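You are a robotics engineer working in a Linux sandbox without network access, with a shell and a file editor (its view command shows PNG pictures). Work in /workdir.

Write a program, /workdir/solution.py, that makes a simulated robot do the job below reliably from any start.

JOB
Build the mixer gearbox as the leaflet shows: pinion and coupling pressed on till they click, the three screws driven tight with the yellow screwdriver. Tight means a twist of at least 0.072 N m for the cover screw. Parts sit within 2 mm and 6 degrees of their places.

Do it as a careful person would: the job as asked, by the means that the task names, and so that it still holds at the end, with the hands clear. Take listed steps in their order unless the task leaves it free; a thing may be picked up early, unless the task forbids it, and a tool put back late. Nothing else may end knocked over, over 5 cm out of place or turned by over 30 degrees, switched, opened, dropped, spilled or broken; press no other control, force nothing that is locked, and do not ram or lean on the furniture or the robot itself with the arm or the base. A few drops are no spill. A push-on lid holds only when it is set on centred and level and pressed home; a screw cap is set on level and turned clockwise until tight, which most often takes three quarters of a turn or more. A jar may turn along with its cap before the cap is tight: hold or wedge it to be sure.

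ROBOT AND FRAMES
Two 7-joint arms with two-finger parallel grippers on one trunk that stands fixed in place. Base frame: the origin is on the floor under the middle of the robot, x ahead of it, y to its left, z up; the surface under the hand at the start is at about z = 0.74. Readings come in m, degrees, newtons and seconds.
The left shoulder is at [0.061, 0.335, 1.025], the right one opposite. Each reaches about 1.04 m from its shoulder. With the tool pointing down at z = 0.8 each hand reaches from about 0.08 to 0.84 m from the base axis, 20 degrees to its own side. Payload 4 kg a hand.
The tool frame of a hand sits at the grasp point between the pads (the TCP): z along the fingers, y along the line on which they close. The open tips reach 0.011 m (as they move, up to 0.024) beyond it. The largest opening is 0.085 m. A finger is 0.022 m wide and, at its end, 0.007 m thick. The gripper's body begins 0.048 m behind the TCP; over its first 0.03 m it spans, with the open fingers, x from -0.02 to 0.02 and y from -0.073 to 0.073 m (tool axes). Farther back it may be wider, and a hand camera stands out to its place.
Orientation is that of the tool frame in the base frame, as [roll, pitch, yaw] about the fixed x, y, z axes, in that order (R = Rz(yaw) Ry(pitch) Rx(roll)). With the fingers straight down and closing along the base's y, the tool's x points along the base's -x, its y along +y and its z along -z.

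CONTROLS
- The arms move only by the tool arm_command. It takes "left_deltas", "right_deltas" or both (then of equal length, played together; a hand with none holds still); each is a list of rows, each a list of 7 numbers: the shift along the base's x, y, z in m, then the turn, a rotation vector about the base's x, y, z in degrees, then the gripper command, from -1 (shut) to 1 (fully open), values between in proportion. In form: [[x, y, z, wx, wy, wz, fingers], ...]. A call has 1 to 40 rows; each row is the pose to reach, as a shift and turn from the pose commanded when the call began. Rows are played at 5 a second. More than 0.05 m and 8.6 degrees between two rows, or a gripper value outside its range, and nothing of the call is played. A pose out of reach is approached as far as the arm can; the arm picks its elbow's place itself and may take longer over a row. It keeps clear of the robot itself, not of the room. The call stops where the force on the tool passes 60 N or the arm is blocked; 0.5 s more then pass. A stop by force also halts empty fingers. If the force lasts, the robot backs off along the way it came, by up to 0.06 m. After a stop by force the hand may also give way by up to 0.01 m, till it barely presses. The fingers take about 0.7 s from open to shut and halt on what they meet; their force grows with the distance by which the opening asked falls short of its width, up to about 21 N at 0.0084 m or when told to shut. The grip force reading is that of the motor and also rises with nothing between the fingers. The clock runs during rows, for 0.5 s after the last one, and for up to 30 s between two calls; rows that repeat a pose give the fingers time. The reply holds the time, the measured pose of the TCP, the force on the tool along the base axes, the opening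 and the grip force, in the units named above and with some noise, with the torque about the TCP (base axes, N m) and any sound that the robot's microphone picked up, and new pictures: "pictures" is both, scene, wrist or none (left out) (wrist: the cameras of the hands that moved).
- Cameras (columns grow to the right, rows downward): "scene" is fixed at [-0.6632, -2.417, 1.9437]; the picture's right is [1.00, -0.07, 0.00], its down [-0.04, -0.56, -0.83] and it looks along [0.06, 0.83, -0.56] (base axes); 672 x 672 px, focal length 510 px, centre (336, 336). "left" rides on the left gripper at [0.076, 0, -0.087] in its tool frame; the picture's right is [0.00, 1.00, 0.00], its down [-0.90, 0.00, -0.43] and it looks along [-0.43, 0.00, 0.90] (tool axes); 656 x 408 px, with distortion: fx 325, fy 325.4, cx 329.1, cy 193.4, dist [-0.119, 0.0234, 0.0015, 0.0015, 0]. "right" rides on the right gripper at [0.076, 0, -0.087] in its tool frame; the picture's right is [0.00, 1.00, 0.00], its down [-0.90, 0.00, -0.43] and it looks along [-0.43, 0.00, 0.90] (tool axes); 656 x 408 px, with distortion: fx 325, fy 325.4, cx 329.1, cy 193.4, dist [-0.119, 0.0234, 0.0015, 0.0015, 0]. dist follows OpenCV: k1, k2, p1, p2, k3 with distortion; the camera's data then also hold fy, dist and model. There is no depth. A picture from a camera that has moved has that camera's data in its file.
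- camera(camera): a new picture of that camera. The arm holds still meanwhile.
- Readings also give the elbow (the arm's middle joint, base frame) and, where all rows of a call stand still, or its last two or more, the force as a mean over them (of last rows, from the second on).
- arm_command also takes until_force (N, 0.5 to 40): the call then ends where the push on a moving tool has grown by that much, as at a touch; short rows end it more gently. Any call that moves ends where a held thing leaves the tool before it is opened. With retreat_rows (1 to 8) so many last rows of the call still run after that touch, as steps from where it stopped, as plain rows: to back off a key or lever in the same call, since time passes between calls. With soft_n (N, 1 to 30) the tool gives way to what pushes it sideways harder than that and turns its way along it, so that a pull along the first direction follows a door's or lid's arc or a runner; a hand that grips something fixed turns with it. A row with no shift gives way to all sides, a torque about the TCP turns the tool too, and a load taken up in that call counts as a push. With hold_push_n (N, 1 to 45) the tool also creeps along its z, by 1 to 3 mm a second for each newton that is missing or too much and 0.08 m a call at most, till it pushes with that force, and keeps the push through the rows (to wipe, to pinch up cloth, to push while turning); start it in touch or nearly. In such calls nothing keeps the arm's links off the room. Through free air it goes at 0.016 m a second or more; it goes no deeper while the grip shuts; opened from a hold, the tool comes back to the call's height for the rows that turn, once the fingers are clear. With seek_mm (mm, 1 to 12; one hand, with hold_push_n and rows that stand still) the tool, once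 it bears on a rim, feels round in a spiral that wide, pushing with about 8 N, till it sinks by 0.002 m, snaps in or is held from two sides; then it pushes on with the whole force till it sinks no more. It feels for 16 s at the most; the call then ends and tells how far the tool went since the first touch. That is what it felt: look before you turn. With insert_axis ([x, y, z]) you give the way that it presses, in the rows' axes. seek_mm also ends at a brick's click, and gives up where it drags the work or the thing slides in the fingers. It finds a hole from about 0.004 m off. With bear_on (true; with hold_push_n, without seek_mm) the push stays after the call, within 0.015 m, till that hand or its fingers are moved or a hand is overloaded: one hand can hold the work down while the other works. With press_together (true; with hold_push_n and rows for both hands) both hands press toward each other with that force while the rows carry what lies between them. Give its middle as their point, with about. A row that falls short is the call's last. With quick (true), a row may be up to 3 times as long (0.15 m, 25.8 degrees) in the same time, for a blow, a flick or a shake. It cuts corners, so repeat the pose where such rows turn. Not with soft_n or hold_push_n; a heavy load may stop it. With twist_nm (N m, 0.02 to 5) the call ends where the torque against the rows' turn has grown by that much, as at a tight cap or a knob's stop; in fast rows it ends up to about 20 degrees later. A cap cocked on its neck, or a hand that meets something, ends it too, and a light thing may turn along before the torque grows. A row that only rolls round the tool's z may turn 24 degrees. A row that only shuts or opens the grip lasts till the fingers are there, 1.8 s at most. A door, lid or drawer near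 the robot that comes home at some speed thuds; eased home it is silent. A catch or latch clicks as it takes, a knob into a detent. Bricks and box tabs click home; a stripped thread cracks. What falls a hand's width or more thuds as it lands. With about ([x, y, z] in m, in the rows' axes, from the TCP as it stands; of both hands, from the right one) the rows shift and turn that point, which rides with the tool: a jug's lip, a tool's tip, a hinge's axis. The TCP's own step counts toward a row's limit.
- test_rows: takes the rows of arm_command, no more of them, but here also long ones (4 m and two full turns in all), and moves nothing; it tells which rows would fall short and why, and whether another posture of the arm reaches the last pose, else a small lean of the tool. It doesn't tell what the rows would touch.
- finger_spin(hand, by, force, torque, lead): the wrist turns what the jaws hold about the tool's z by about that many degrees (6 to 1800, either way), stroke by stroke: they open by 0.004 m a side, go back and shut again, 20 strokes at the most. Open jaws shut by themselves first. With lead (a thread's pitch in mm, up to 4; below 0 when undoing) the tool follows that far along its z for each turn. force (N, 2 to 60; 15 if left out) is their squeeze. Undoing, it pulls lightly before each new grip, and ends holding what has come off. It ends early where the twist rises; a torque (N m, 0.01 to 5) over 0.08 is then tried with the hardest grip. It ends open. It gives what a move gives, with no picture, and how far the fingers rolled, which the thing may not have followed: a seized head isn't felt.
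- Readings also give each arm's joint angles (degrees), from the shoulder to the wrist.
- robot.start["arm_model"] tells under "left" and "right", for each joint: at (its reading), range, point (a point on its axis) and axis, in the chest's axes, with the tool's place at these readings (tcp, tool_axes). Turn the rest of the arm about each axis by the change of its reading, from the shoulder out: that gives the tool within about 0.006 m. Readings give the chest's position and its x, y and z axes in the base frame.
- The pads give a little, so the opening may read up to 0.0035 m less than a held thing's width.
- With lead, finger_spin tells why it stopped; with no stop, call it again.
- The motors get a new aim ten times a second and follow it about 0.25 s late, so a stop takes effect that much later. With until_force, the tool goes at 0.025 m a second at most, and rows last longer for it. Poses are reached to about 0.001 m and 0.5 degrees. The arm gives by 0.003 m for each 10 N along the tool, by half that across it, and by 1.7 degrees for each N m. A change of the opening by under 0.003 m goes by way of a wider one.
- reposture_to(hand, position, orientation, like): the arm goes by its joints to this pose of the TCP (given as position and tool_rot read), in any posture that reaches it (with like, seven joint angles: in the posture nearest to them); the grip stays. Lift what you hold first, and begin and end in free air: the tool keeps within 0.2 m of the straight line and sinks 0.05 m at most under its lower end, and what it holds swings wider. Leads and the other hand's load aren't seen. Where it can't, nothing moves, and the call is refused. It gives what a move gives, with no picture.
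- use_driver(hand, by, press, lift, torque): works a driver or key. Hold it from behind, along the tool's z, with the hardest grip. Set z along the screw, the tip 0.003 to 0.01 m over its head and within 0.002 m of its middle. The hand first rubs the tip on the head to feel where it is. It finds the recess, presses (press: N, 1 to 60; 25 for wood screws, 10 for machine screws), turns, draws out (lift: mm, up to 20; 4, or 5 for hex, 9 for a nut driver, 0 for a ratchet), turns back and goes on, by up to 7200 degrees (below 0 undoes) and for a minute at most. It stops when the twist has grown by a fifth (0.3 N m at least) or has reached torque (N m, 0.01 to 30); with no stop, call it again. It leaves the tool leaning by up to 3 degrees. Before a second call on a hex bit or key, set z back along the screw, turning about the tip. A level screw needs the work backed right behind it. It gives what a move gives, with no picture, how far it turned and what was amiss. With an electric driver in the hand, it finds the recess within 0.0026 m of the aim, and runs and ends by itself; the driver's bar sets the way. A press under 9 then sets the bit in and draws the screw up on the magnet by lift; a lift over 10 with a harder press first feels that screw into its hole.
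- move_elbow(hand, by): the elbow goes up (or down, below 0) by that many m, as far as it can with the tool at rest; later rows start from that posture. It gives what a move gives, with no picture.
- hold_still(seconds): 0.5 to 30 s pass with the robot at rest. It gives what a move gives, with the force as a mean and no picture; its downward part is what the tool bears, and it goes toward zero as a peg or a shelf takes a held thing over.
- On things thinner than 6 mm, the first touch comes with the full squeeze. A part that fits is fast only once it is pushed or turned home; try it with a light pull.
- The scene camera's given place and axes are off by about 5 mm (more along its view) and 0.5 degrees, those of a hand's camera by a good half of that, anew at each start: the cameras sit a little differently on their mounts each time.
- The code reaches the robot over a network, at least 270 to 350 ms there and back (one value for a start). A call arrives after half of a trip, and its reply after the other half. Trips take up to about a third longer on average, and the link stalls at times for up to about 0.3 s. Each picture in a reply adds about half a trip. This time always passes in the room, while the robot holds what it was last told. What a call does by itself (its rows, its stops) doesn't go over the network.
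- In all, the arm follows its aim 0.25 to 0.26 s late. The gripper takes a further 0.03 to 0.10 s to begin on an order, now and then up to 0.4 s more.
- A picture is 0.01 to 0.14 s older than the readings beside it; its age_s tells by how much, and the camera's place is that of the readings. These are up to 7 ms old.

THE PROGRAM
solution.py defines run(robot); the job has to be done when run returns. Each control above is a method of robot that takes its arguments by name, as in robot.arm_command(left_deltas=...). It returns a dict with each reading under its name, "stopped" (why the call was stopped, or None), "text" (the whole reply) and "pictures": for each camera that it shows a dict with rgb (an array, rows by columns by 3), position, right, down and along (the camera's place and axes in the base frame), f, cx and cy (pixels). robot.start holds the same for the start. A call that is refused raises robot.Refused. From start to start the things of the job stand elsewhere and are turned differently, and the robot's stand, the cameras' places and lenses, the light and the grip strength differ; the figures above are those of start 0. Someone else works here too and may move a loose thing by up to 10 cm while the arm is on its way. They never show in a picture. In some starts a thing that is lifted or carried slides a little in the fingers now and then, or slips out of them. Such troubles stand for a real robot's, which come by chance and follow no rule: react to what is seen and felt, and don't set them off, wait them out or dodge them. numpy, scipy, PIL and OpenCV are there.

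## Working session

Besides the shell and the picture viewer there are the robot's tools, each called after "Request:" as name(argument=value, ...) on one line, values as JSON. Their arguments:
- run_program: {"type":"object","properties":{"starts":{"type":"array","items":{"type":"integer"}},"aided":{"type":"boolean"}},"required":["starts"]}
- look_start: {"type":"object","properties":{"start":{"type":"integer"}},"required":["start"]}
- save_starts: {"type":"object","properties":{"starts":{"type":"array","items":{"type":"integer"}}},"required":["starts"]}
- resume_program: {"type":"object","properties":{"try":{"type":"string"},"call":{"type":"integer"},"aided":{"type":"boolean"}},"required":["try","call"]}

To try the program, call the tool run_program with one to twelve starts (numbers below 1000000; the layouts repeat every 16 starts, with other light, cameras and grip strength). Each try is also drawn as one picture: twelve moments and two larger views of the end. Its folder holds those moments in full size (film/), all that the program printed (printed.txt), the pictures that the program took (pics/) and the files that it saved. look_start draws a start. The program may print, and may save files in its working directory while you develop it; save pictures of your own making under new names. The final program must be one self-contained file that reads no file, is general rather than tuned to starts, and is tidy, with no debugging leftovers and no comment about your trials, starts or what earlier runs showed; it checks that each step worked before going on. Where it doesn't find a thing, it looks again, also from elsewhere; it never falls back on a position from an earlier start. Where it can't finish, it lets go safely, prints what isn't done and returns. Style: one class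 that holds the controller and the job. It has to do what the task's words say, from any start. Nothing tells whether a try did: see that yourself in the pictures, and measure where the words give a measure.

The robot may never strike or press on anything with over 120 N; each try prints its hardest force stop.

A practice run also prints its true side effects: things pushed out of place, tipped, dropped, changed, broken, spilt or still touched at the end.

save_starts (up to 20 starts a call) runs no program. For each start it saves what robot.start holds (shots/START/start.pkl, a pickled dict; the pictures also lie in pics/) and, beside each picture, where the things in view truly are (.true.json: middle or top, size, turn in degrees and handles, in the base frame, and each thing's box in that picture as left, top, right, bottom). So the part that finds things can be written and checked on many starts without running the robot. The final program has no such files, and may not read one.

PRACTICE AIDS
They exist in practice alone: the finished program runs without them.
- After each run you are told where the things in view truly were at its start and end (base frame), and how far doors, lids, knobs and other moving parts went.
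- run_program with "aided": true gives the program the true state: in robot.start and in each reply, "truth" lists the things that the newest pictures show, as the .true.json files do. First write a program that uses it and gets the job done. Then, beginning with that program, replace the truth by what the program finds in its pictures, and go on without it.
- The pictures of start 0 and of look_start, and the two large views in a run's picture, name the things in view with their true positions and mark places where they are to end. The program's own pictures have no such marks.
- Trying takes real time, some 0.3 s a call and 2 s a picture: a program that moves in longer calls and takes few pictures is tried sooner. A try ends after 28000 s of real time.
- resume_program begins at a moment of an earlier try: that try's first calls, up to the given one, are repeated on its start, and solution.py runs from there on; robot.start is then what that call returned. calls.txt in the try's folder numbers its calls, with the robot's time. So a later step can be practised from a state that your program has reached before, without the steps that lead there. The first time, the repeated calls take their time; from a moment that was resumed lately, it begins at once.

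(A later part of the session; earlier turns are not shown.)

```bash
cd /workdir; sed -n 1,420p src/g_job.py
```

```text
# ---------------------------------------------------------------- the controller and the job

class GearboxBuilder:
    ATTEMPTS = 10
    HOVER = 0.055
    POSTURES = {USUAL: 0, (0, True): 2, (45, True): 3, (45, False): 3}  # with what each costs in planning
    TOOL_POSTURES = {(0, True): 0, (20, True): 0, USUAL: 4}
    DRIVING_POSTURE = (80, True)
    STROKE, PRESS, TWIST = 100, 6, 0.1  # degrees, N and N m; the screws are tight from 0.072 N m on

    def __init__(self, robot):
        self.robot, self.reading = robot, dict(robot.start)
        self.posture = dict.fromkeys(HANDS, USUAL)
        self.opening = dict.fromkeys(HANDS, FULLY_OPEN)
        self.holding = dict.fromkeys(HANDS)
        self.aim, self.heading = {}, {}
        for hand in HANDS:
            self.resume(hand)
        self.mounts = {hand: np.zeros(6) for hand in HANDS}
        self.bench = self.case = self.clutter = None
        self.ceiling = BOARD_TOP + 0.13
        self.wanted = [seat.shape for seat in GEAR_TRAIN + SCREW_SEATS + [COUPLING_SEAT]] + [DRIVER]
        self.loose, self.mounted, self.tight, self.struck, self.views = [], [], [], [], []
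        self.stale = False  # whether things may lie elsewhere than listed
        self.origins = {}  # for each shape, the plan by which it was taken
        self.setbacks = Counter()  # how often each hand has failed in each posture in the present step

    # ------------------------------------------------------------ moving

    def call(self, control, **arguments):
        try:
            self.reading.update(getattr(self.robot, control)(**arguments))
        except self.robot.Refused as refusal:
            raise Trouble(f'{control} was refused: {refusal}') from None

    def measured(self, hand):
        return (np.array(self.reading[hand + '_position']),
                Rotation.from_euler('xyz', self.reading[hand + '_tool_rot'], degrees=True).as_matrix())

    def joints(self, hand):
        return np.array(self.reading[hand + '_joint angles'])

    def swivel(self, hand):
        position, axes = self.measured(hand)
        _, up, out = elbow_frame(hand, position - WRIST_TO_TCP * axes[:, 2])
        upper_arm = self.reading[hand + '_elbow'] - shoulder(hand)
        return np.degrees(np.arctan2(upper_arm @ out, upper_arm @ up))

    def pose(self, hand):
        position, axes = self.aim[hand]
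        heading = self.heading[hand] + wrap(bearing(axes[:, 1]) - 90 - self.heading[hand])
        return np.array([*position, heading, np.degrees(np.arctan2(-axes[:, 2] @ level(heading), -axes[2, 2]))])

    def miss(self, hand, pose):
        return np.linalg.norm(self.measured(hand)[0] - pose[:3])

    def fingers(self, hand):
        return 2 * self.opening[hand] / FULLY_OPEN - 1

    def row(self, hand, pose):
        position, axes = self.aim[hand]
        rotation = Rotation.from_matrix(tool_axes(*pose[3:]) @ axes.T).as_rotvec(degrees=True)
        return [float(value) for value in (*(pose[:3] - position), *rotation, self.fingers(hand))]

    def path(self, hand, stops, step=0.045):
        here, poses = self.pose(hand), []
        for stop in stops:
            way = stop - here
            count = int(max(np.linalg.norm(way[:3]) / step, np.hypot(*way[3:]) / 8)) + 1
            poses += [here + way * (i + 1) / count for i in range(count)] + [stop]
            here = stop
        return poses + [here]

    def play(self, paths, pictures='none', **options):
        """Moves the hands through their poses together. Returns False if they were stopped on the way."""
        count = max(map(len, paths.values()))
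        for first in range(0, count, 40):
            parts = {hand: (path + path[-1:] * count)[first:min(first + 40, count)] for hand, path in paths.items()}
            rows = {hand + '_deltas': [self.row(hand, pose) for pose in part] for hand, part in parts.items()}
            self.call('arm_command', pictures=pictures if first + 40 >= count else 'none', **rows, **options)
            for hand, (*_, end) in parts.items():
                self.aim[hand], self.heading[hand] = (end[:3], tool_axes(*end[3:])), end[3]
                if self.reading['stopped'] or self.miss(hand, end) > 0.008:
                    self.resume(hand)
            if self.reading['stopped']:
                return False
        return True

    def resume(self, hand):
        """Takes the measured pose for the commanded one, after a call that ended in a place of its own."""
        self.aim[hand] = self.measured(hand)
        if self.posture[hand] == USUAL:
            self.heading[hand] = bearing(self.aim[hand][0] - shoulder(hand)) + 180 - SIDE[hand] * self.joints(hand)[6]

    def move(self, hand, *stops, step=0.045, **options):
        if not self.play({hand: self.path(hand, stops, step)}, **options):
            raise Trouble('the move was stopped: ' + self.reading['stopped'])

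    def settle(self, hand, pose, tolerance):
        """Goes to the pose and corrects until the hand, or the foot of what it holds, is there within the tolerance."""
        point = self.holding[hand].held.foot if self.holding[hand] else np.zeros(3)
        for tries_left in range(6, -1, -1):
            self.move(hand, pose, step=0.02)
            position, axes = self.measured(hand)
            error = position - pose[:3] + (axes - tool_axes(*pose[3:])) @ point
            if np.linalg.norm(error) < (tolerance if tries_left else 3 * MM):
                return
            self.aim[hand] = pose[:3] + 0.7 * error, self.aim[hand][1]
        raise Trouble('the hand does not get to its place')

    def push_down(self, hand, force, rows, seek=0):
        self.call('arm_command', hold_push_n=force, insert_axis=[0, 0, -1], **({'seek_mm': seek} if seek else {}),
                  **{hand + '_deltas': [[0, 0, 0, 0, 0, 0, self.fingers(hand)]] * rows})
        self.resume(hand)

    def unload(self, hand):
        """Gives way sideways until the hand no longer strains at what it holds."""
        for _ in range(3):
            force = np.array(self.reading[hand + '_force'][:2])
            if np.hypot(*force) > 2:
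                self.move(hand, self.pose(hand) + [*np.clip(0.22 * force, -2, 2) * MM, 0, 0, 0])

    def set_fingers(self, hand, opening):
        self.opening[hand] = opening
        self.move(hand, self.pose(hand))

    def overhead(self, hand, pose):
        return overhead(pose, self.ceiling, self.holding[hand] and self.holding[hand].held)

    def reposture(self, hand, pose, posture):
        """Goes to the pose in another posture, from high over where the hand is or else from midway."""
        orientation = Rotation.from_matrix(tool_axes(*pose[3:])).as_euler('xyz', degrees=True)
        here = self.pose(hand)
        for start in (here, np.array([*MIDWAY[hand], *here[3:]])):
            self.move(hand, raised(self.overhead(hand, start), SWING))
            try:
                self.call('reposture_to', hand=hand, position=pose[:3].tolist(), orientation=orientation.tolist(),
                          like=joint_angles(hand, pose, *posture)[0].tolist())
            except Trouble:
                continue
            self.posture[hand], self.heading[hand] = posture, pose[3]
            self.resume(hand)
            return
        raise Trouble('the arm cannot change its posture')

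    def tidy_posture(self, hand):
        """Brings the arm back to its usual posture if it has drifted from it. Tells whether it had."""
        q = self.joints(hand)
        drifted = self.posture[hand] != USUAL or q[1] < 0 or q[5] < 0 or abs(q[4]) > 120 or abs(self.swivel(hand)) > 65
        if drifted:
            self.reposture(hand, hand_pose(hand, MIDWAY[hand], 180, 0), (15, False))
            self.posture[hand] = USUAL
            self.resume(hand)
        return drifted

    def travel(self, hand, pose, posture=USUAL):
        """Takes the hand to the pose over the top of everything, with the other one out of the way."""
        self.park(HANDS[hand == 'left'])
        here, above = self.pose(hand), self.overhead(hand, pose)
        if posture != USUAL:
            pose = pose + [0, 0, 0, 360 * round((here[3] - pose[3]) / 360), 0]
        way = pose - here
        if posture == self.posture[hand] and np.hypot(*way[:2]) < 0.012 and np.hypot(*way[3:]) < 6:
            self.move(hand, pose)
        elif posture != USUAL:
            self.reposture(hand, raised(self.overhead(hand, pose), SWING), posture)
            self.move(hand, pose)
        else:
            self.tidy_posture(hand)
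            self.move(hand, self.overhead(hand, self.pose(hand)), above)
            if self.tidy_posture(hand):
                self.move(hand, above)
            if self.miss(hand, above) > 0.01:
                raise Trouble('the place is out of reach')
            self.move(hand, pose)

    def park(self, hand):
        if self.miss(hand, PARKED[hand]) > 0.02:
            self.tidy_posture(hand)
            self.move(hand, self.overhead(hand, self.pose(hand)), hand_pose(hand, PARKED[hand], 180, 0))

    # ------------------------------------------------------------ looking

    def view(self, hand):
        view = View(self.reading['pictures'][hand], self.mounts[hand], self.reading[hand + '_grip_width'])
        view.overlook(self.bench.edges if self.bench else ())
        return view

    def look(self, hand):
        self.call('camera', camera=hand)
        return self.view(hand)

    def look_at(self, hand, target, distance, facing, lean):
        self.travel(hand, viewpoint(hand, target, distance, facing, lean))
        return self.look(hand)

    def survey(self, centre, turned_by):
        """Pictures of the whole bench, taken with both hands side by side."""
        views = []
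        for hand in HANDS:
            self.opening[hand] = FULLY_OPEN
            self.tidy_posture(hand)
        for x, y in ((-0.155, 0.3), (-0.155, 0.1), (0.04, 0.1), (0.04, 0.3)):
            paths = {}
            for hand, target in zip(HANDS, (centre + [x, y, 0], centre + [x, y - 0.4, 0])):
                facing = 180 - SIDE[hand] * turned_by - bearing(target - shoulder(hand))
                paths[hand] = self.path(hand, [self.overhead(hand, self.pose(hand)), viewpoint(hand, target, 0.3, facing, 25)])
            if not self.play(paths, pictures='wrist'):
                raise Trouble('the survey was stopped: ' + self.reading['stopped'])
            views += [self.view(hand) for hand in HANDS]
        return views

    def find_bench(self):
        """Finds the board and the case, and learns from the holes in its posts how the cameras sit on the hands."""
        views = [View(self.robot.start['pictures']['scene'], np.zeros(6))] + [self.view(hand) for hand in HANDS]
        centre, yaw = find_board(views, BOARD_TOP, 2 * BOARD.corners.max(0)) or (np.array([0.57, 0, BOARD_TOP]), 0)
        for turned_by in (0, 30):
            self.views = self.survey(centre, turned_by)
            centre, yaw = find_board(self.views, BOARD_TOP, 2 * BOARD.corners.max(0)) or (centre, yaw)
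            guess = Thing(CASE, centre + CASE_ON_BOARD * level(yaw), turn(UP, yaw - 90))
            views = self.views + [self.look_at(hand, guess.foot + POST_TOP * MM * UP, 0.21, facing, lean)
                                  for hand in HANDS for facing, lean in ((70, 5), (180, 20), (290, 5))]
            self.case = fit_case(guess, views, 0.025, list(self.mounts.values()))
            if self.case:
                board = Thing(BOARD, self.case.foot - CASE_ON_BOARD * level(yaw) - BOARD.height * UP, self.case.axes @ turn(UP, 90))
                self.bench = Bench(refine(board, self.views, [self.case], 4 * MM), self.views)
                self.ceiling = self.bench.top + 0.13
                return
        raise Missing('the gear case was not found')

    def fixed(self):
        return [self.case] + self.mounted

    def besides(self, thing):
        return [other for other in self.fixed() + self.loose if other is not thing]

    def take_stock(self, afresh=True):
        """Lists the loose things that the latest survey shows; unless afresh, those that it confirms are kept."""
        known = [thing for thing in self.loose
                 if not afresh and credible(rated(thing, best_views(self.views, thing.middle, 3), self.fixed()))]
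        missing = Counter(self.wanted) - Counter(thing.shape for thing in known)
        self.loose = known + self.bench.find(missing, self.views, self.fixed() + known)
        self.clutter = self.bench.clutter(self.views, self.fixed() + self.loose)
        self.stale = False

    def pick_out(self, shape):
        """A loose thing of this shape; if there is none, the bench is looked over again, from other sides too."""
        for turned_by in (None, 0, 30, -30, 55, -55)[self.stale:]:
            if turned_by is not None:
                self.views = self.survey(self.bench.board.foot + BOARD.height * UP, turned_by)
                self.take_stock(afresh=turned_by != 0)
            things = [thing for thing in self.loose if thing.shape is shape and (credible(thing) or self.doubts(thing) < 2)]
            for thing in sorted(things, key=lambda thing: (not credible(thing), self.doubts(thing), -thing.evidence)):
                plain = shape in (COVER, DRIVER) or thing.tilt < 1 and credible(thing, 1.25)
                found = thing if plain else self.study(thing)
                if found:
                    return found
        raise Missing(f'the {shape.name} was not found')

    def doubts(self, thing):
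        """How often a thing of this shape at this place has come to nothing."""
        return sum(other.shape is thing.shape and np.linalg.norm(other.middle - thing.middle) < 0.008 for other in self.struck)

    def strike(self, thing):
        self.loose.remove(thing)
        self.struck.append(thing)

    def relist(self, thing, fit):
        self.loose[self.loose.index(thing)] = fit
        return fit

    def study(self, thing):
        """The loose thing as close pictures from three sides show it; if they don't, it is struck off the list."""
        hand = min(HANDS, key=lambda hand: np.linalg.norm(thing.middle - shoulder(hand)))
        relief, lifts, views = Relief(self.bench, self.fixed() + self.loose, self.clutter), np.arange(0, 0.25, 0.01), []
        self.opening[hand] = FULLY_OPEN
        for facing, lean in ((100, 0), (180, 20), (260, 0)):
            pose = viewpoint(hand, thing.middle, 0.15 + 2 * thing.shape.extent, facing, lean, floor=0)
            room = relief.room(raised(pose, lifts - 0.01)[:, :3], pose[3] + 0 * lifts, pose[4], FULLY_OPEN)
            self.travel(hand, raised(pose, lifts[room.argmax()]))
            views.append(self.look(hand))
        fit = self.bench.locate(thing.shape, thing.middle, views, self.besides(thing))
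        if credible(fit, 0.9) and not (thing.shape is SCREW and self.bench.fixture(fit, views, self.besides(thing))):
            return self.relist(thing, fit)
        self.strike(thing)
        return None

    def relocate(self, hand, thing):
        """The loose thing as the hand sees it from where it is, or else as a study finds it."""
        guess = thing if thing.shape is COVER else replace(thing, slack=Thing.slack)
        fit = sighted(guess, self.look(hand), 6 * MM, self.besides(thing))
        fit = self.relist(thing, replace(fit, slack=thing.slack)) if credible(fit) else self.study(thing)
        if not fit:
            raise Trouble(f'the {thing.shape.name} is not where it was seen')
        return fit

    # ------------------------------------------------------------ handling

    def planner(self, thing):
        hands, costs = ([self.driving_hand()], self.TOOL_POSTURES) if thing.shape is DRIVER else (HANDS, self.POSTURES)
        postures = {hand: {posture: cost + self.setbacks[hand, posture] for posture, cost in costs.items()} for hand in hands}
        return Planner(Relief(self.bench, self.besides(thing), self.clutter), self.ceiling,
                       {hand: self.pose(hand) for hand in HANDS}, postures)

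    def plan(self, thing, goal):
        """A plan for taking the thing to the goal; else for standing it up on a free spot, or shifting it there."""
        planner = self.planner(thing)
        if thing.shape is DRIVER:
            plan = planner.borrow(thing)
        else:
            direct = thing.tilt < (20 if thing.shape is COVER else 1) or thing.shape is SCREW
            choices, spots = grips(thing), planner.resting_places(thing.shape, goal.axes)
            plan = (direct and planner.plan(choices, [goal]) or planner.plan(choices, spots, loosely=True)
                    or planner.plan(shifting_grips(thing), spots, loosely=True))
        if not plan:
            self.strike(thing)
            raise Trouble(f'there is no way to grip the {thing.shape.name}')
        return plan

    def fetch(self, shape, goal=None):
        """Picks up a thing, a part for its goal, and returns the plan that it was gripped for."""
        thing = self.pick_out(shape)
        plan = self.plan(thing, goal)
        for _ in range(3):
            take = plan.take
            self.opening[take.hand] = min(take.opening + 0.02, FULLY_OPEN)
            self.approach(take, self.HOVER)
            thing = self.relocate(take.hand, thing)
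            plan = self.plan(thing, goal)
            if plan.take.hand == take.hand and abs(wrap(plan.take.pose[3] - take.pose[3])) < 25:
                break
        self.grasp(plan, thing)
        return plan

    def approach(self, reach, height):
        """Goes to this height over a planned pose. A way that fails counts against that hand and posture."""
        try:
            self.travel(reach.hand, raised(reach.pose, height), reach.posture)
        except Trouble:
            self.setbacks[reach.hand, reach.posture] += 3
            raise

    def grasp(self, plan, thing):
        take, grip, hand = plan.take, plan.grip, plan.take.hand
        clear = thing.placed(thing.shape.corners)[:, 2].max() + 0.028 - take.pose[2]
        self.opening[hand] = take.opening
        self.approach(take, self.HOVER)
        pose = np.array([*take.pose[:3], *self.pose(hand)[3:]])
        self.strike(thing)
        self.settle(hand, raised(pose, min(clear, 0.03)), (take.opening - grip.width) / 6)
        if not self.play({hand: self.path(hand, [pose], 0.008)}, until_force=5) and self.miss(hand, pose) > 2.5 * MM:
            raise Trouble(f'the fingers met something beside the {thing.shape.name}')
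        self.set_fingers(hand, 0)
        if not self.grips(hand, grip):
            self.release(take)
            raise Trouble(f'the fingers did not close on the {thing.shape.name}')
        position, axes = self.measured(hand)
        foot = (grip.foot - position) @ axes
        self.holding[hand] = replace(grip, held=replace(grip.held, foot=np.array([foot[0], grip.held.foot[1], foot[2]])))
        if thing.shape is not DRIVER or DRIVER not in self.origins:
            self.origins[thing.shape] = plan
        self.move(hand, raised(pose, 0.02), self.overhead(hand, raised(pose, 0.02)))
        self.check_grip(hand)

    def grips(self, hand, grip):
        return -4.5 * MM < self.reading[hand + '_grip_width'] - grip.width < 3.5 * MM

    def check_grip(self, hand):
        if not self.grips(hand, self.holding[hand]):
            raise Trouble(f'the {self.holding[hand].held.shape.name} is not in the fingers as it should be')

    def in_hand(self, hand):
        """The held thing, where it is in the room."""
        position, axes = self.measured(hand)
        held = self.holding[hand].held
        return replace(held, foot=position + axes @ held.foot, axes=axes @ held.axes)

    def release(self, reach):
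        hand = reach.hand
        self.set_fingers(hand, max(reach.opening, min(self.reading[hand + '_grip_width'] + 5 * MM, FULLY_OPEN)))
        self.holding[hand] = None
        self.move(hand, raised(self.pose(hand), 0.02), step=0.01)
        self.move(hand, self.overhead(hand, self.pose(hand)))

    def lower(self, hand, by):
        """Lowers the hand until it or its load touches something."""
        self.play({hand: self.path(hand, [raised(self.pose(hand), -by)], 0.003)}, until_force=1.5)

    def set_down(self, put):
        self.approach(put, 0.02)
        self.lower(put.hand, 0.024)
        self.release(put)

    def goal(self, seat):
        return Thing(seat.shape, self.case.placed(np.array([*seat.xy, seat.height]) * MM), self.case.axes)

    def insert(self, put, seat):
        """Feels the held part onto its seat and presses it home."""
        hand, goal, lift = put.hand, self.goal(seat), (seat.entry - seat.height + 2) * MM
        self.approach(put, lift + 0.012)
        orientation = self.pose(hand)[3:]
        pose = np.array([*goal.foot - tool_axes(*orientation) @ self.holding[hand].held.foot, *orientation])
        for seek in seat.seeks:
            self.check_grip(hand)
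            self.settle(hand, raised(pose, lift), 0.6 * MM)
            self.push_down(hand, seat.push, 5 if seek else 12, seek)
            self.check_grip(hand)
            if 'snap' in self.reading['text'] if seat.clicks else self.in_hand(hand).foot[2] - goal.foot[2] < 1.5 * MM:
                self.unload(hand)
                return
            self.move(hand, raised(self.pose(hand), 0.004), step=0.002)
            self.move(hand, raised(self.pose(hand), pose[2] + lift + 0.012 - self.pose(hand)[2]), step=0.01)
        raise Trouble(f'the {seat.shape.name} does not go onto its seat')

    def inspect(self, hand, part, match):
        """Looks, from up to three sides, whether the part is at its place. One that sits askew counts as loose."""
        self.opening[hand] = FULLY_OPEN
        views = []
        for facing in (180, 120, 240):
            views.append(self.look_at(hand, part.middle, 0.19, facing, 18))
```

```bash
cd /workdir; sed -n '421,$p' src/g_job.py
```

```text
            if sighted(part, views[-1], 2 * MM, self.fixed()).match > match:
                return
        askew = replace(part.moved(3 * MM * UP), slack=(4 * MM, 8))
        askew = refine(refine(askew, views, self.fixed(), 5 * MM), views, self.fixed())
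        if credible(askew) and askew.match > match:
            self.loose.append(askew)
        raise Trouble(f'the {part.shape.name} is not seen on its seat')

    def mount(self, seat):
        """Mounts a part. Returns False if it could only be laid ready for that."""
        goal = self.goal(seat)
        plan = self.fetch(seat.shape, goal)
        if plan.goal is not goal:
            self.set_down(plan.put)
            return False
        self.insert(plan.put, seat)
        if seat.shape is COUPLING:
            goal.axes = turn(UP, bearing(self.in_hand(plan.put.hand).axes[:, 0]))
        self.release(plan.put)
        self.inspect(plan.put.hand, goal, seat.match)
        self.mounted.append(goal)
        self.wanted.remove(seat.shape)
        self.loose = [thing for thing in self.loose if thing.shape in self.wanted]
        return True

    # ------------------------------------------------------------ driving the screws

    def driving_hand(self):
        """The right hand, on whose side the screwdriver lies, unless the left one reaches the screws much better."""
        reach = {hand: np.hypot(*(post_holes(self.case) - shoulder(hand))[:, :2].T).max() for hand in HANDS}
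        return 'right' if reach['right'] < max(0.765, reach['left']) else 'left'

    def driving_pose(self, hand, tip, heading):
        """The pose in which the held screwdriver stands upright with its tip at this place."""
        held = self.holding[hand].held
        lean = np.degrees(np.arctan2(held.axis[0], -held.axis[2]))
        heading = self.heading[hand] + wrap(heading - self.heading[hand])
        return np.array([*tip - tool_axes(heading, lean) @ held.foot, heading, lean])

    def sight_bit(self, hand, height):
        """Measures in a picture, which is returned, how the screwdriver is held; its tip is at this height."""
        view, driver = self.look(hand), self.in_hand(hand)
        ring = driver.placed([0, 0, DRIVER.prisms[0][2]])
        mark = ring + 2.4 * MM * unit(np.cross(driver.axis, np.cross(view.place - ring, driver.axis)))
        pixel = find_bit(view, view.project(mark), 14)
        if pixel is None:
            raise Trouble('the screwdriver has shifted in the fingers')
        eye, ray = view.place + driver.foot - mark, view.ray(pixel)
        (position, axes), held = self.measured(hand), self.holding[hand].held
        foot = (eye + ray * (height - eye[2]) / ray[2] - position) @ axes
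        swing = np.cross(held.axis, unit(held.foot - held.axis * (held.axis @ held.foot) - foot))
        self.holding[hand].held = replace(held, foot=foot, axes=Rotation.from_rotvec(swing).as_matrix() @ held.axes)
        return view

    def gauge_bit(self, hand, screw, heading):
        """Finds the tip by resting it on the cover beside the screw."""
        spot = self.case.placed([*0.8 * self.case.local(screw.foot)[:2], COVER_TOP * MM])
        self.travel(hand, self.driving_pose(hand, spot + 0.012 * UP, heading), self.DRIVING_POSTURE)
        self.push_down(hand, 3, 10)
        self.sight_bit(hand, spot[2])
        self.move(hand, raised(self.pose(hand), 0.02))

    def take_aim(self, hand, screw, heading, trust):
        """Holds the bit over the screw and measures both in one picture; trust is the picture's weight for the screw."""
        self.move(hand, self.driving_pose(hand, screw.placed(RECESS * UP) + 0.014 * UP, heading))
        if self.swivel(hand) < self.DRIVING_POSTURE[0] - 15:
            elbow = joint_angles(hand, self.pose(hand), *self.DRIVING_POSTURE)[1]
            self.call('move_elbow', hand=hand, by=float(elbow[2] - self.reading[hand + '_elbow'][2]))
        self.check_grip(hand)
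        view = self.sight_bit(hand, self.in_hand(hand).foot[2])
        fit = sighted(screw, view, 3 * MM, self.besides(screw) + [self.in_hand(hand)])
        if fit.match > 0.25:
            screw.foot[:2] += trust * (fit.foot - screw.foot)[:2]

    def stroke(self, hand, recess, heading, hold):
        """Presses the bit into the recess and turns, easing the tip back towards its place hold in tool axes.

        Returns how far over the recess the tip ended, and whether the twist stopped the turn."""
        start = self.driving_pose(hand, recess + 0.006 * UP, heading)
        self.settle(hand, start, 0.7 * MM)
        back = np.clip(tool_axes(*start[3:]) @ (self.holding[hand].held.foot - hold), -1.5 * MM, 1.5 * MM)
        turning = [swung(start + [*back[:2] * min(4 * share, 1), 0, 0, 0], recess, -share * self.STROKE)
                   for share in np.linspace(0, 1, 14)[1:]]
        self.play({hand: [start] * 6 + turning}, hold_push_n=self.PRESS, insert_axis=[0, 0, -1], twist_nm=self.TWIST)
        self.resume(hand)
        over, twisted = self.in_hand(hand).foot[2] - recess[2], 'torque' in (self.reading['stopped'] or '')
        self.move(hand, raised(self.pose(hand), 0.009 - over))
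        return over, twisted

    def drive(self, hand, screw):
        """Drives a screw in, stroke by stroke, until its head is down and it has withstood the twist three times."""
        heading = bearing(screw.foot - shoulder(hand)) + self.STROKE / 2
        self.gauge_bit(hand, screw, heading)
        hold, stops, misses = self.holding[hand].held.foot, 0, 0
        for count in range(45):
            self.take_aim(hand, screw, heading, 0.4 if count and not misses else 1)
            over, twisted = self.stroke(hand, screw.placed(RECESS * UP), heading, hold)
            misses = 0 if abs(over) < 2 * MM else misses + 1
            if not misses:
                screw.foot[2] += 0.4 * over - 0.12 * MM
                stops += twisted and self.case.local(screw.foot)[2] < (SCREW_SEATS[0].height - 3.5) * MM
            if stops == 3:
                return
            if misses == 4:
                raise Trouble('the bit does not find the recess')
        raise Trouble('a screw does not get tight')

    def tighten(self):
        """Drives the screws that are not tight yet and lays the screwdriver back where it lay."""
        hand = self.fetch(DRIVER).take.hand
        self.move(hand, self.overhead(hand, np.array([*self.pose(hand)[:4], -20])))
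        for screw in self.mounted:
            if screw.shape is SCREW and screw not in self.tight:
                self.drive(hand, screw)
                self.tight.append(screw)
        origin = self.origins[DRIVER]
        self.set_down(origin.put)
        self.opening[hand] = FULLY_OPEN
        driver = sighted(origin.goal, self.look_at(hand, origin.goal.middle, 0.26, 180, 25), 0.015, self.fixed())
        if not credible(driver):
            raise Trouble('the screwdriver is not back at its place')
        self.loose.append(driver)
        return True

    # ------------------------------------------------------------ the job

    def prepare(self):
        self.find_bench()
        self.take_stock()
        return True

    def recover(self):
        """Gets the hands up and free: what one still holds goes back to where it was taken from."""
        self.stale = True
        for hand in HANDS:
            self.move(hand, self.overhead(hand, self.pose(hand)), step=0.015)
            if self.holding[hand] and self.reading[hand + '_grip_width'] > 3 * MM:
                self.set_down(self.origins[self.holding[hand].held.shape].take)
            self.holding[hand] = None

    def persist(self, step):
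        """Tries a step until it has worked. Tells whether it has."""
        self.setbacks.clear()
        for attempt in range(self.ATTEMPTS):
            try:
                if attempt:
                    self.recover()
                if step():
                    return True
            except Trouble as trouble:
                print(f'Trouble: {trouble}.')
                if isinstance(trouble, Missing):
                    break
        return False

    def withdraw(self, hand):
        """Parks the hand; what it could not put back is first lowered onto whatever is under it."""
        if self.holding[hand]:
            self.lower(hand, 0.3)
            self.release(self.origins[self.holding[hand].held.shape].take)
        self.park(hand)

    def build(self):
        steps = [('finding the case', self.prepare)]
        steps += [(f'mounting the {seat.shape.name}', partial(self.mount, seat)) for seat in GEAR_TRAIN + SCREW_SEATS]
        steps += [('driving the screws tight', self.tighten), ('mounting the coupling', partial(self.mount, COUPLING_SEAT))]
        while steps and self.persist(steps[0][1]):
            steps.pop(0)
        for ending in [self.recover] + [partial(self.withdraw, hand) for hand in HANDS]:
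            try:
                ending()
            except Trouble as trouble:
                print(f'Trouble: {trouble}.')
        print('Not done: ' + ', '.join(name for name, _ in steps) + '.' if steps else 'The gearbox is built.')


def run(robot):
    GearboxBuilder(robot).build()
```

```bash
cd /workdir; cat dev/tail.py; cat src/d_parts.py; wc -l runs/023*/log.txt; ls runs/023_start4 | head -20
```

```text
# ================= dev logging
import pickle, time as _time, traceback
np.set_printoptions(precision=1, suppress=True, linewidth=200)
_LOG = open('log.txt', 'w')
def log(*a): print(*a, file=_LOG, flush=True)
_TN = {'pinion':'brass pinion','bearing':'ball bearing','coupling':'drive coupling','screw':'cover screw','cover':'gearbox cover','screwdriver':'cross screwdriver','case':'gear case'}
def _pk(t): return None if t is None else (t.shape.name, t.foot, t.axes, t.slack)
class Dev(GearboxBuilder):
    n = 0; calls = 0; t0 = _time.time(); truth = []; stack = []
    def call(self, control, **a):
        super().call(control, **a); self.calls += 1; r = self.reading
        if 'truth' in r and r.get('pictures'): self.truth = r['truth']
        extra = [l[:230] for l in r['text'].split('\n') if not l.startswith(('time','left_','right_','chest','left joints','right joints','hardest','stops so','stopped in','picture','pics'))and l.strip()]
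        odd = r.get('stopped') or control not in ('arm_command','camera') or 'hold_push_n' in a or any(k in r['text'] for k in ('heard','out of reach'))
        if odd and control != 'camera':
            h = a.get('hand') or ('left' if 'left_deltas' in a else 'right')
            log('     #%d t%.0f %s %s'%(self.calls, r['time'], control, h[0]), {k:v for k,v in a.items() if k in('hold_push_n','seek_mm','until_force','twist_nm')}, np.array(r[h+'_position'])*1000, 'F', r[h+'_force'], 'T', r[h+'_ft_torque'], 'w%.1f'%(r[h+'_grip_width']*1000), 'q', np.round(r[h+'_joint angles']).astype(int), (r['stopped'] or '')[:100], extra)
    def view(self, hand):
        v = super().view(hand); self.n += 1; g = self.holding[hand]
        pickle.dump({'pic': self.reading['pictures'][hand], 'hand': hand, 'mount': self.mounts[hand].copy(), 'read': {k:x for k,x in self.reading.items() if k not in('pictures','text')},
                     'case': _pk(self.case), 'loose': [_pk(t) for t in self.loose], 'mounted': [_pk(t) for t in self.mounted], 'held': _pk(g and self.in_hand(hand))},
                    open('v_%03d_%s.pkl'%(self.n, '-'.join(self.stack[-2:])), 'wb'))
        return v
    def err(self, t):
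        c = [q for q in self.truth if q['name'] == _TN.get(t.shape.name, t.shape.name)]
        if not c: return '?'
        q = min(c, key=lambda q: np.linalg.norm(q['centre'] - t.middle))
        return 'err %s tilt %.0f/%s' % ((t.middle - q['centre']) * 1000, t.tilt, q['tilt'])
def _wrap(name, after=None):
    def f(self, *a, **k):
        self.stack.append(name)
        try: r = getattr(GearboxBuilder, name)(self, *a, **k)
        except Trouble as e:
            if not getattr(e, 'told', 0): log('  !! %s #%d v%d: %s' % (name, self.calls, self.n, e)); e.told = 1
            raise
        finally: self.stack.pop()
        if after: after(self, r, *a)
        return r
    if hasattr(GearboxBuilder, name): setattr(Dev, name, f)
def _fmt(r): return '%s%d/%d%s'%(r.hand[0], r.pose[3]-bearing(r.pose[:3]-shoulder(r.hand)), r.pose[4], '' if r.posture==USUAL else r.posture)
_wrap('survey'); _wrap('recover'); _wrap('fetch'); _wrap('look_at'); _wrap('tighten')
_wrap('find_bench', lambda s, r: log('case', s.case.foot*1000, s.err(s.case), s.case.evidence))
_wrap('take_stock', lambda s, r: log('stock', ' '.join('%s(%d,%d)%s%.0f' % (t.shape.name[-5:], *((t.middle-s.case.foot)[:2]*1000), 't%.0f_'%t.tilt if t.tilt>1 else '', t.evidence) for t in s.loose)))
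_wrap('relocate', lambda s, r, *a: log('   seen v%d %s m%.2f e%.1f'%(s.n, r.shape.name, r.match, r.evidence), s.err(r)))
_wrap('study', lambda s, r, t: log('   studied v%d %s at'%(s.n, t.shape.name), (t.middle-s.case.foot)[:2]*1000, 'was e%.1f t%.0f:'%(t.evidence, t.tilt), _loc[0] and 'm%.2f e%.1f '%(_loc[0].match, _loc[0].evidence) + s.err(_loc[0]), '' if r else 'REJECTED'))
_loc = [None]; _locate = Bench.locate
def _l(s, shape, *a):
    r = _locate(s, shape, *a)
    if shape is not STUD: _loc[0] = r
    return r
Bench.locate = _l
_wrap('grasp', lambda s, r, p, thing: log('   grasp', _fmt(p.take), 'w %.1f/%.1f open %.0f'%(s.reading[p.take.hand+'_grip_width']*1000, p.grip.width*1000, p.take.opening*1000), 'held', s.holding[p.take.hand].held.foot*1000, 'plan', p.grip.held.foot*1000, 'q', np.round(s.joints(p.take.hand)).astype(int)))
_wrap('insert', lambda s, r, put, seat: log('   insert', _fmt(put), 'foot-goal', (s.in_hand(put.hand).foot-s.goal(seat).foot)*1000, 'F', s.reading[put.hand+'_force']))
_wrap('set_down', lambda s, r, put: log('   set down', _fmt(put), put.pose[:3]*1000))
_wrap('inspect', lambda s, r, hand, part, m: log('   inspect v%d m%.2f'%(s.n, _last[0].match), s.err(part), '| case', s.err(s.case)))
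_wrap('mount', lambda s, r, seat: r and log('MOUNTED', seat.shape.name, 't%.0f rt%.0f #%d'%(s.reading['time'], _time.time()-s.t0, s.calls)))
_last = [None]; _sighted = sighted
def sighted(*a):
    _last[0] = _sighted(*a); return _last[0]
_grips = Dev.grips
def _g(s, hand, grip):
    ok = _grips(s, hand, grip)
    if not ok: log('   width %.1f/%.1f' % (s.reading[hand+'_grip_width']*1000, grip.width*1000))
    return ok
Dev.grips = _g
def run(robot):
    job = Dev(robot)
    try: job.build()
    except Exception: log(traceback.format_exc()); print('CRASHED')
    log('END t%.0f rt%.0f'%(job.reading['time'], _time.time()-job.t0))
def _screw(s, p):
    c = [q for q in s.truth if q['name'] == 'cover screw' and np.linalg.norm((q['centre'] - p)[:2]) < .008]
    return c and ('scr', (p - c[0]['centre'])[:2] * 1000, c[0]['yaw'], c[0]['foot_top_z'][1], c[0]['tilt'])
def _ns(s, r, hand, recess, heading, hold):
    h = s.holding[hand].held
    log('   S v%d'%s.n, 'over %.1f'%(r[0]*1000), 'rz %.1f'%(recess[2]*1000), 'drift', (h.foot - hold) * 1000, 'head m%.2f'%_last[0].match, (_last[0].foot - recess)[:2]*1000, 'hd %.0f sw %.0f'%(s.pose(hand)[3]-bearing(recess-shoulder(hand)), s.swivel(hand)), 'STOP' if r[1] else '', *(_screw(s, recess) or ()))
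_wrap('take_aim'); _wrap('stroke', _ns); _wrap('gauge_bit', lambda s, r, hand, *a: log('   gauged', s.holding[hand].held.foot * 1000))
_wrap('drive', lambda s, r, *a: log('TIGHT t%.0f rt%.0f #%d'%(s.reading['time'], _time.time()-s.t0, s.calls)))
# ---------------------------------------------------------------- the kit

def bored(height, radius=3.1):
    return [(0, 0, 0, radius, -1), (0, 0, height, radius, 1)]


def turned(*steps):
    """The prisms of a turned part, from its radii and the heights at which they end."""
    lows = [0] + [high for _, high in steps]
    return [(disc(radius), low, high) for (radius, high), low in zip(steps, lows)]


PINION = Shape('pinion', 'brass', turned((8, 8), (6, 18)), bored(18), holds=[(8, 18)], tilts=[95], steady=25, grain=0.7)
WHITE_GEAR = Shape('white gear', 'white', turned((21.8, 8), (8, 17.5)), bored(17.5), holds=[(0, 8), (8, 17.5)],
                   tilts=[18, 36, 145], steady=15, grain=1.1)
BLUE_GEAR = Shape('blue gear', 'blue', turned((6.5, 8.5), (23.8, 16.5), (9, 26.5)), bored(26.5),
                  holds=[(8.5, 16.5), (16.5, 26.5)], tilts=[14, 28, 45, 145], steady=8, grain=1.1)
BLACK_GEAR = Shape('black gear', 'black', turned((8.75, 17.5), (26.8, 25.5), (6, 42.5), (4, 51.5)),
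                   holds=[(17.5, 25.5), (25.5, 42.5)], tilts=[18, 36, 52, 130], steady=6, grain=1.1)
LONG_BUSH = Shape('long bush', 'brass', turned((6.15, 18.5)), bored(18.5), holds=[(0, 18.5)], tilts=[90], steady=15)
SHORT_BUSH = Shape('short bush', 'brass', turned((6.15, 9.5)), bored(9.5), holds=[(0, 9.5)], tilts=[90], steady=28)
BEARING = Shape('bearing', 'red', turned((14, 10)), bored(10, 6) + bored(10, 8.5) + bored(10, 11.3), holds=[(0, 10)],
                tilts=[35, 90], steady=35)
COUPLING = Shape('coupling', 'slate', [(disc(10.75), 0, 10), (rounded_triangle(9.2, 5.8), 10, 20.5)], bored(20.5, 4),
                 holds=[(10, 20.5)], flats=range(0, 360, 60), tilts=[90], steady=22)
SCREW = Shape('screw', 'steel', turned((2.35, 13.5), (4.1, 17.3)), [(0, 0, 17.3, 2.75, 1)], holds=[(13.5, 17.3)],
              tilts=[81], spacing=1.5)
COVER = Shape('cover', 'pale', [(rectangle(-85, 85, -44, 44), 0, 4), (rectangle(-42, 25, 15, 19.5), 4, 15.5),
                                (rectangle(-42, 25, -19.5, -15), 4, 15.5)],
              [(x, y, 4, radius, 1) for x, y, radius in
               ((-75, 0, 2.75), (-22, 0, 3.5), (10, 0, 3.5), (46, 0, 6.5), (69.5, 34, 2.75), (69.5, -34, 2.75))],
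              holds=[(4, 15.5)], flats=(90, 270), spacing=4)
DRIVER = Shape('screwdriver', 'brass', turned((2.9, 14.5), (3, 102), (13, 126.5), (16, 190), (15.9, 201)), grain=0.8, spacing=3)
STUD = Shape('flat screw of the board', 'steel', turned((4.3, 1)))
BOARD = Shape('board', 'green', [(rectangle(-164, 164, -379, 379), 0, 14)], spacing=12)

BOARD_TOP = 0.754
CASE_ON_BOARD = 0.0256  # from the board's middle to the sockets for the case
SHAFTS = np.array([[-52, 0], [-22, 0], [10, 0], [46, 0]])
POSTS = np.array([[-75, 0], [69.5, 34], [69.5, -34]])
POST_TOP = 92.5
CASE = Shape('case', 'steel', [(rectangle(-85, 85, -45, 45), 0, 54)]
             + [(disc(10, x, y), 0, 12) for x in (-82, 82) for y in (-35, 35)]
             + [(disc(3, *xy), 54, top) for xy, top in zip(SHAFTS, (69, 96, 96, 75))]
             + [(disc(6.5, *xy), 54, POST_TOP) for xy in POSTS], spacing=8)


@dataclass(frozen=True)
class Seat:
    """Where a part goes, in the case's frame (mm). entry is the top of what it slides over, match how well a picture
    must show it there, push the force for it and seeks how widely (mm) the hand feels for the way in, try by try."""
    shape: Shape
    xy: tuple
    height: float
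    entry: float
    match: float
    push: float = 8
    clicks: bool = False
    seeks: tuple = (3, 4, 5)


GEAR_TRAIN = [Seat(PINION, SHAFTS[0], 56, 69, 0.28, push=25, clicks=True),
              Seat(WHITE_GEAR, SHAFTS[1], 56, 96, 0.25),
              Seat(BLUE_GEAR, SHAFTS[2], 56, 96, 0.25),
              Seat(BLACK_GEAR, SHAFTS[3], 56, 75, 0.25),
              Seat(LONG_BUSH, SHAFTS[1], 73.5, 96, 0.38),
              Seat(SHORT_BUSH, SHAFTS[2], 82.5, 96, 0.38),
              Seat(BEARING, SHAFTS[3], 82, 107.5, 0.4),
              Seat(COVER, (0, 0), 92.5, 107.5, 0.48, push=6, seeks=(0, 3, 4, 5))]
SCREW_SEATS = [Seat(SCREW, post, 88, 96.5, 0.28, push=3) for post in POSTS]
COUPLING_SEAT = Seat(COUPLING, SHAFTS[3], 98.5, 107.5, 0.4, push=25, clicks=True)
COVER_TOP = POST_TOP + 4
RECESS = SCREW.height - 3 * MM  # where on a screw's axis the tip of the screwdriver comes to rest
KINDS = ((COVER,), (DRIVER,), (BLUE_GEAR,), (WHITE_GEAR,), (BLACK_GEAR,), (BEARING,),
         (PINION, LONG_BUSH, SHORT_BUSH), (COUPLING,), (SCREW,))


    96 runs/023_start10/log.txt
    19 runs/023_start12/log.txt
   162 runs/023_start14/log.txt
   367 runs/023_start4/log.txt
   358 runs/023_start6/log.txt
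    94 runs/023_start7/log.txt
   373 runs/023_start8/log.txt
   203 runs/023_start9/log.txt
  1672 total
calls.txt
film
film.png
log.txt
pics
printed.txt
solution.py
v_001_find_bench.pkl
v_002_find_bench.pkl
v_003_find_bench-survey.pkl
v_004_find_bench-survey.pkl
v_005_find_bench-survey.pkl
v_006_find_bench-survey.pkl
v_007_find_bench-survey.pkl
v_008_find_bench-survey.pkl
v_009_find_bench-survey.pkl
v_010_find_bench-survey.pkl
v_011_find_bench-look_at.pkl
v_012_find_bench-look_at.pkl
v_013_find_bench-look_at.pkl
```

```bash
cd /workdir; grep -n -i "refus" runs/023_start12/log.txt runs/023_start12/calls.txt runs/023_start12/printed.txt | head -8 | cut -c1-600; echo; grep -n -i "refus" runs/023_start14/log.txt | head -5 | cut -c1-600;  grep -n -i "refus" runs/023_start4/log.txt | head -8 | cut -c1-600
```

```text
(no output)
```

```bash
cd /workdir; cut -c1-330 runs/023_start12/log.txt; tail -25 runs/023_start12/calls.txt | cut -c1-300; cat runs/023_start12/printed.txt | head
```

```text
case [640.3 -49.7 754.3] err [0.3 0.3 0.3] tilt 0/0 26
stock cover(68,-300)t5_28 river(-130,-266)t86_14  gear(-102,322)14  gear(25,338)11  gear(16,146)17 aring(-87,198)18 inion(-200,74)t96_5  bush(-72,242)6  bush(-17,-146)7 pling(-159,12)12 screw(79,-47)5 screw(114,45)5 screw(-203,-6)5
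   studied v19 pinion at [-200.7   74.1] was e5.1 t96: m0.49 e9.5 err [0.9 0.1 1. ] tilt 96/95 
   seen v20 pinion m0.43 e5.1 err [-0.4  0.3  1. ] tilt 96/95
   grasp l44/-10 w 9.5/11.8 open 26 held [-19.3   0.   26.5] plan [-20.5   0.   23.2] q [  5  44 -68  98  54  69  88]
  !! set_down #45 v20: the arm cannot change its posture
  !! set_down #48 v20: the arm cannot change its posture
  !! set_down #51 v20: the arm cannot change its posture
  !! set_down #54 v20: the arm cannot change its posture
  !! set_down #57 v20: the arm cannot change its posture
  !! set_down #60 v20: the arm cannot change its posture
  !! set_down #63 v20: the arm cannot change its posture
  !! set_down #66 v20: the arm cannot change its posture
  !! set_down #69 v20: the arm cannot change its posture
  !! set_down #72 v20: the arm cannot change its posture
  !! set_down #75 v20: the arm cannot change its posture
     #78 t236 arm_command l {'until_force': 1.5} [520.2 270.9 812.4] F [-0.3, -0.3, 1.1] T [0.03, -0.02, 0.0] w8.5 q [ 59  58  20 126 -86 -48  -4] stopped in row 16 (left hand): the force on the tool changed by as much as was asked; the commanded  []
     #83 t250 reposture_to l {} [ 519.8  269.9 1029.9] F [-0.3, 0.0, 0.3] T [0.0, -0.04, 0.01] w25.6 q [-12  25 -30  81  13  77 -19]  []
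END t253 rt506
60 186.7 s arm_command
61 188.4 s arm_command
62 190.1 s arm_command
63 192.1 s arm_command
64 193.9 s arm_command
65 195.6 s arm_command
66 197.5 s arm_command
67 199.4 s arm_command
68 201.1 s arm_command
69 203.0 s arm_command
70 204.8 s arm_command
71 206.4 s arm_command
72 208.4 s arm_command
73 210.1 s arm_command
74 211.8 s arm_command
75 213.8 s arm_command
76 223.1 s arm_command
77 232.0 s arm_command
78 235.9 s arm_command
79 237.6 s arm_command
80 239.5 s arm_command
81 241.1 s arm_command
82 242.7 s arm_command
83 250.3 s reposture_to
84 253.4 s arm_command
Trouble: the arm cannot change its posture.
Trouble: the arm cannot change its posture.
Trouble: the arm cannot change its posture.
Trouble: the arm cannot change its posture.
Trouble: the arm cannot change its posture.
Trouble: the arm cannot change its posture.
Trouble: the arm cannot change its posture.
Trouble: the arm cannot change its posture.
Trouble: the arm cannot change its posture.
Trouble: the arm cannot change its posture.
```

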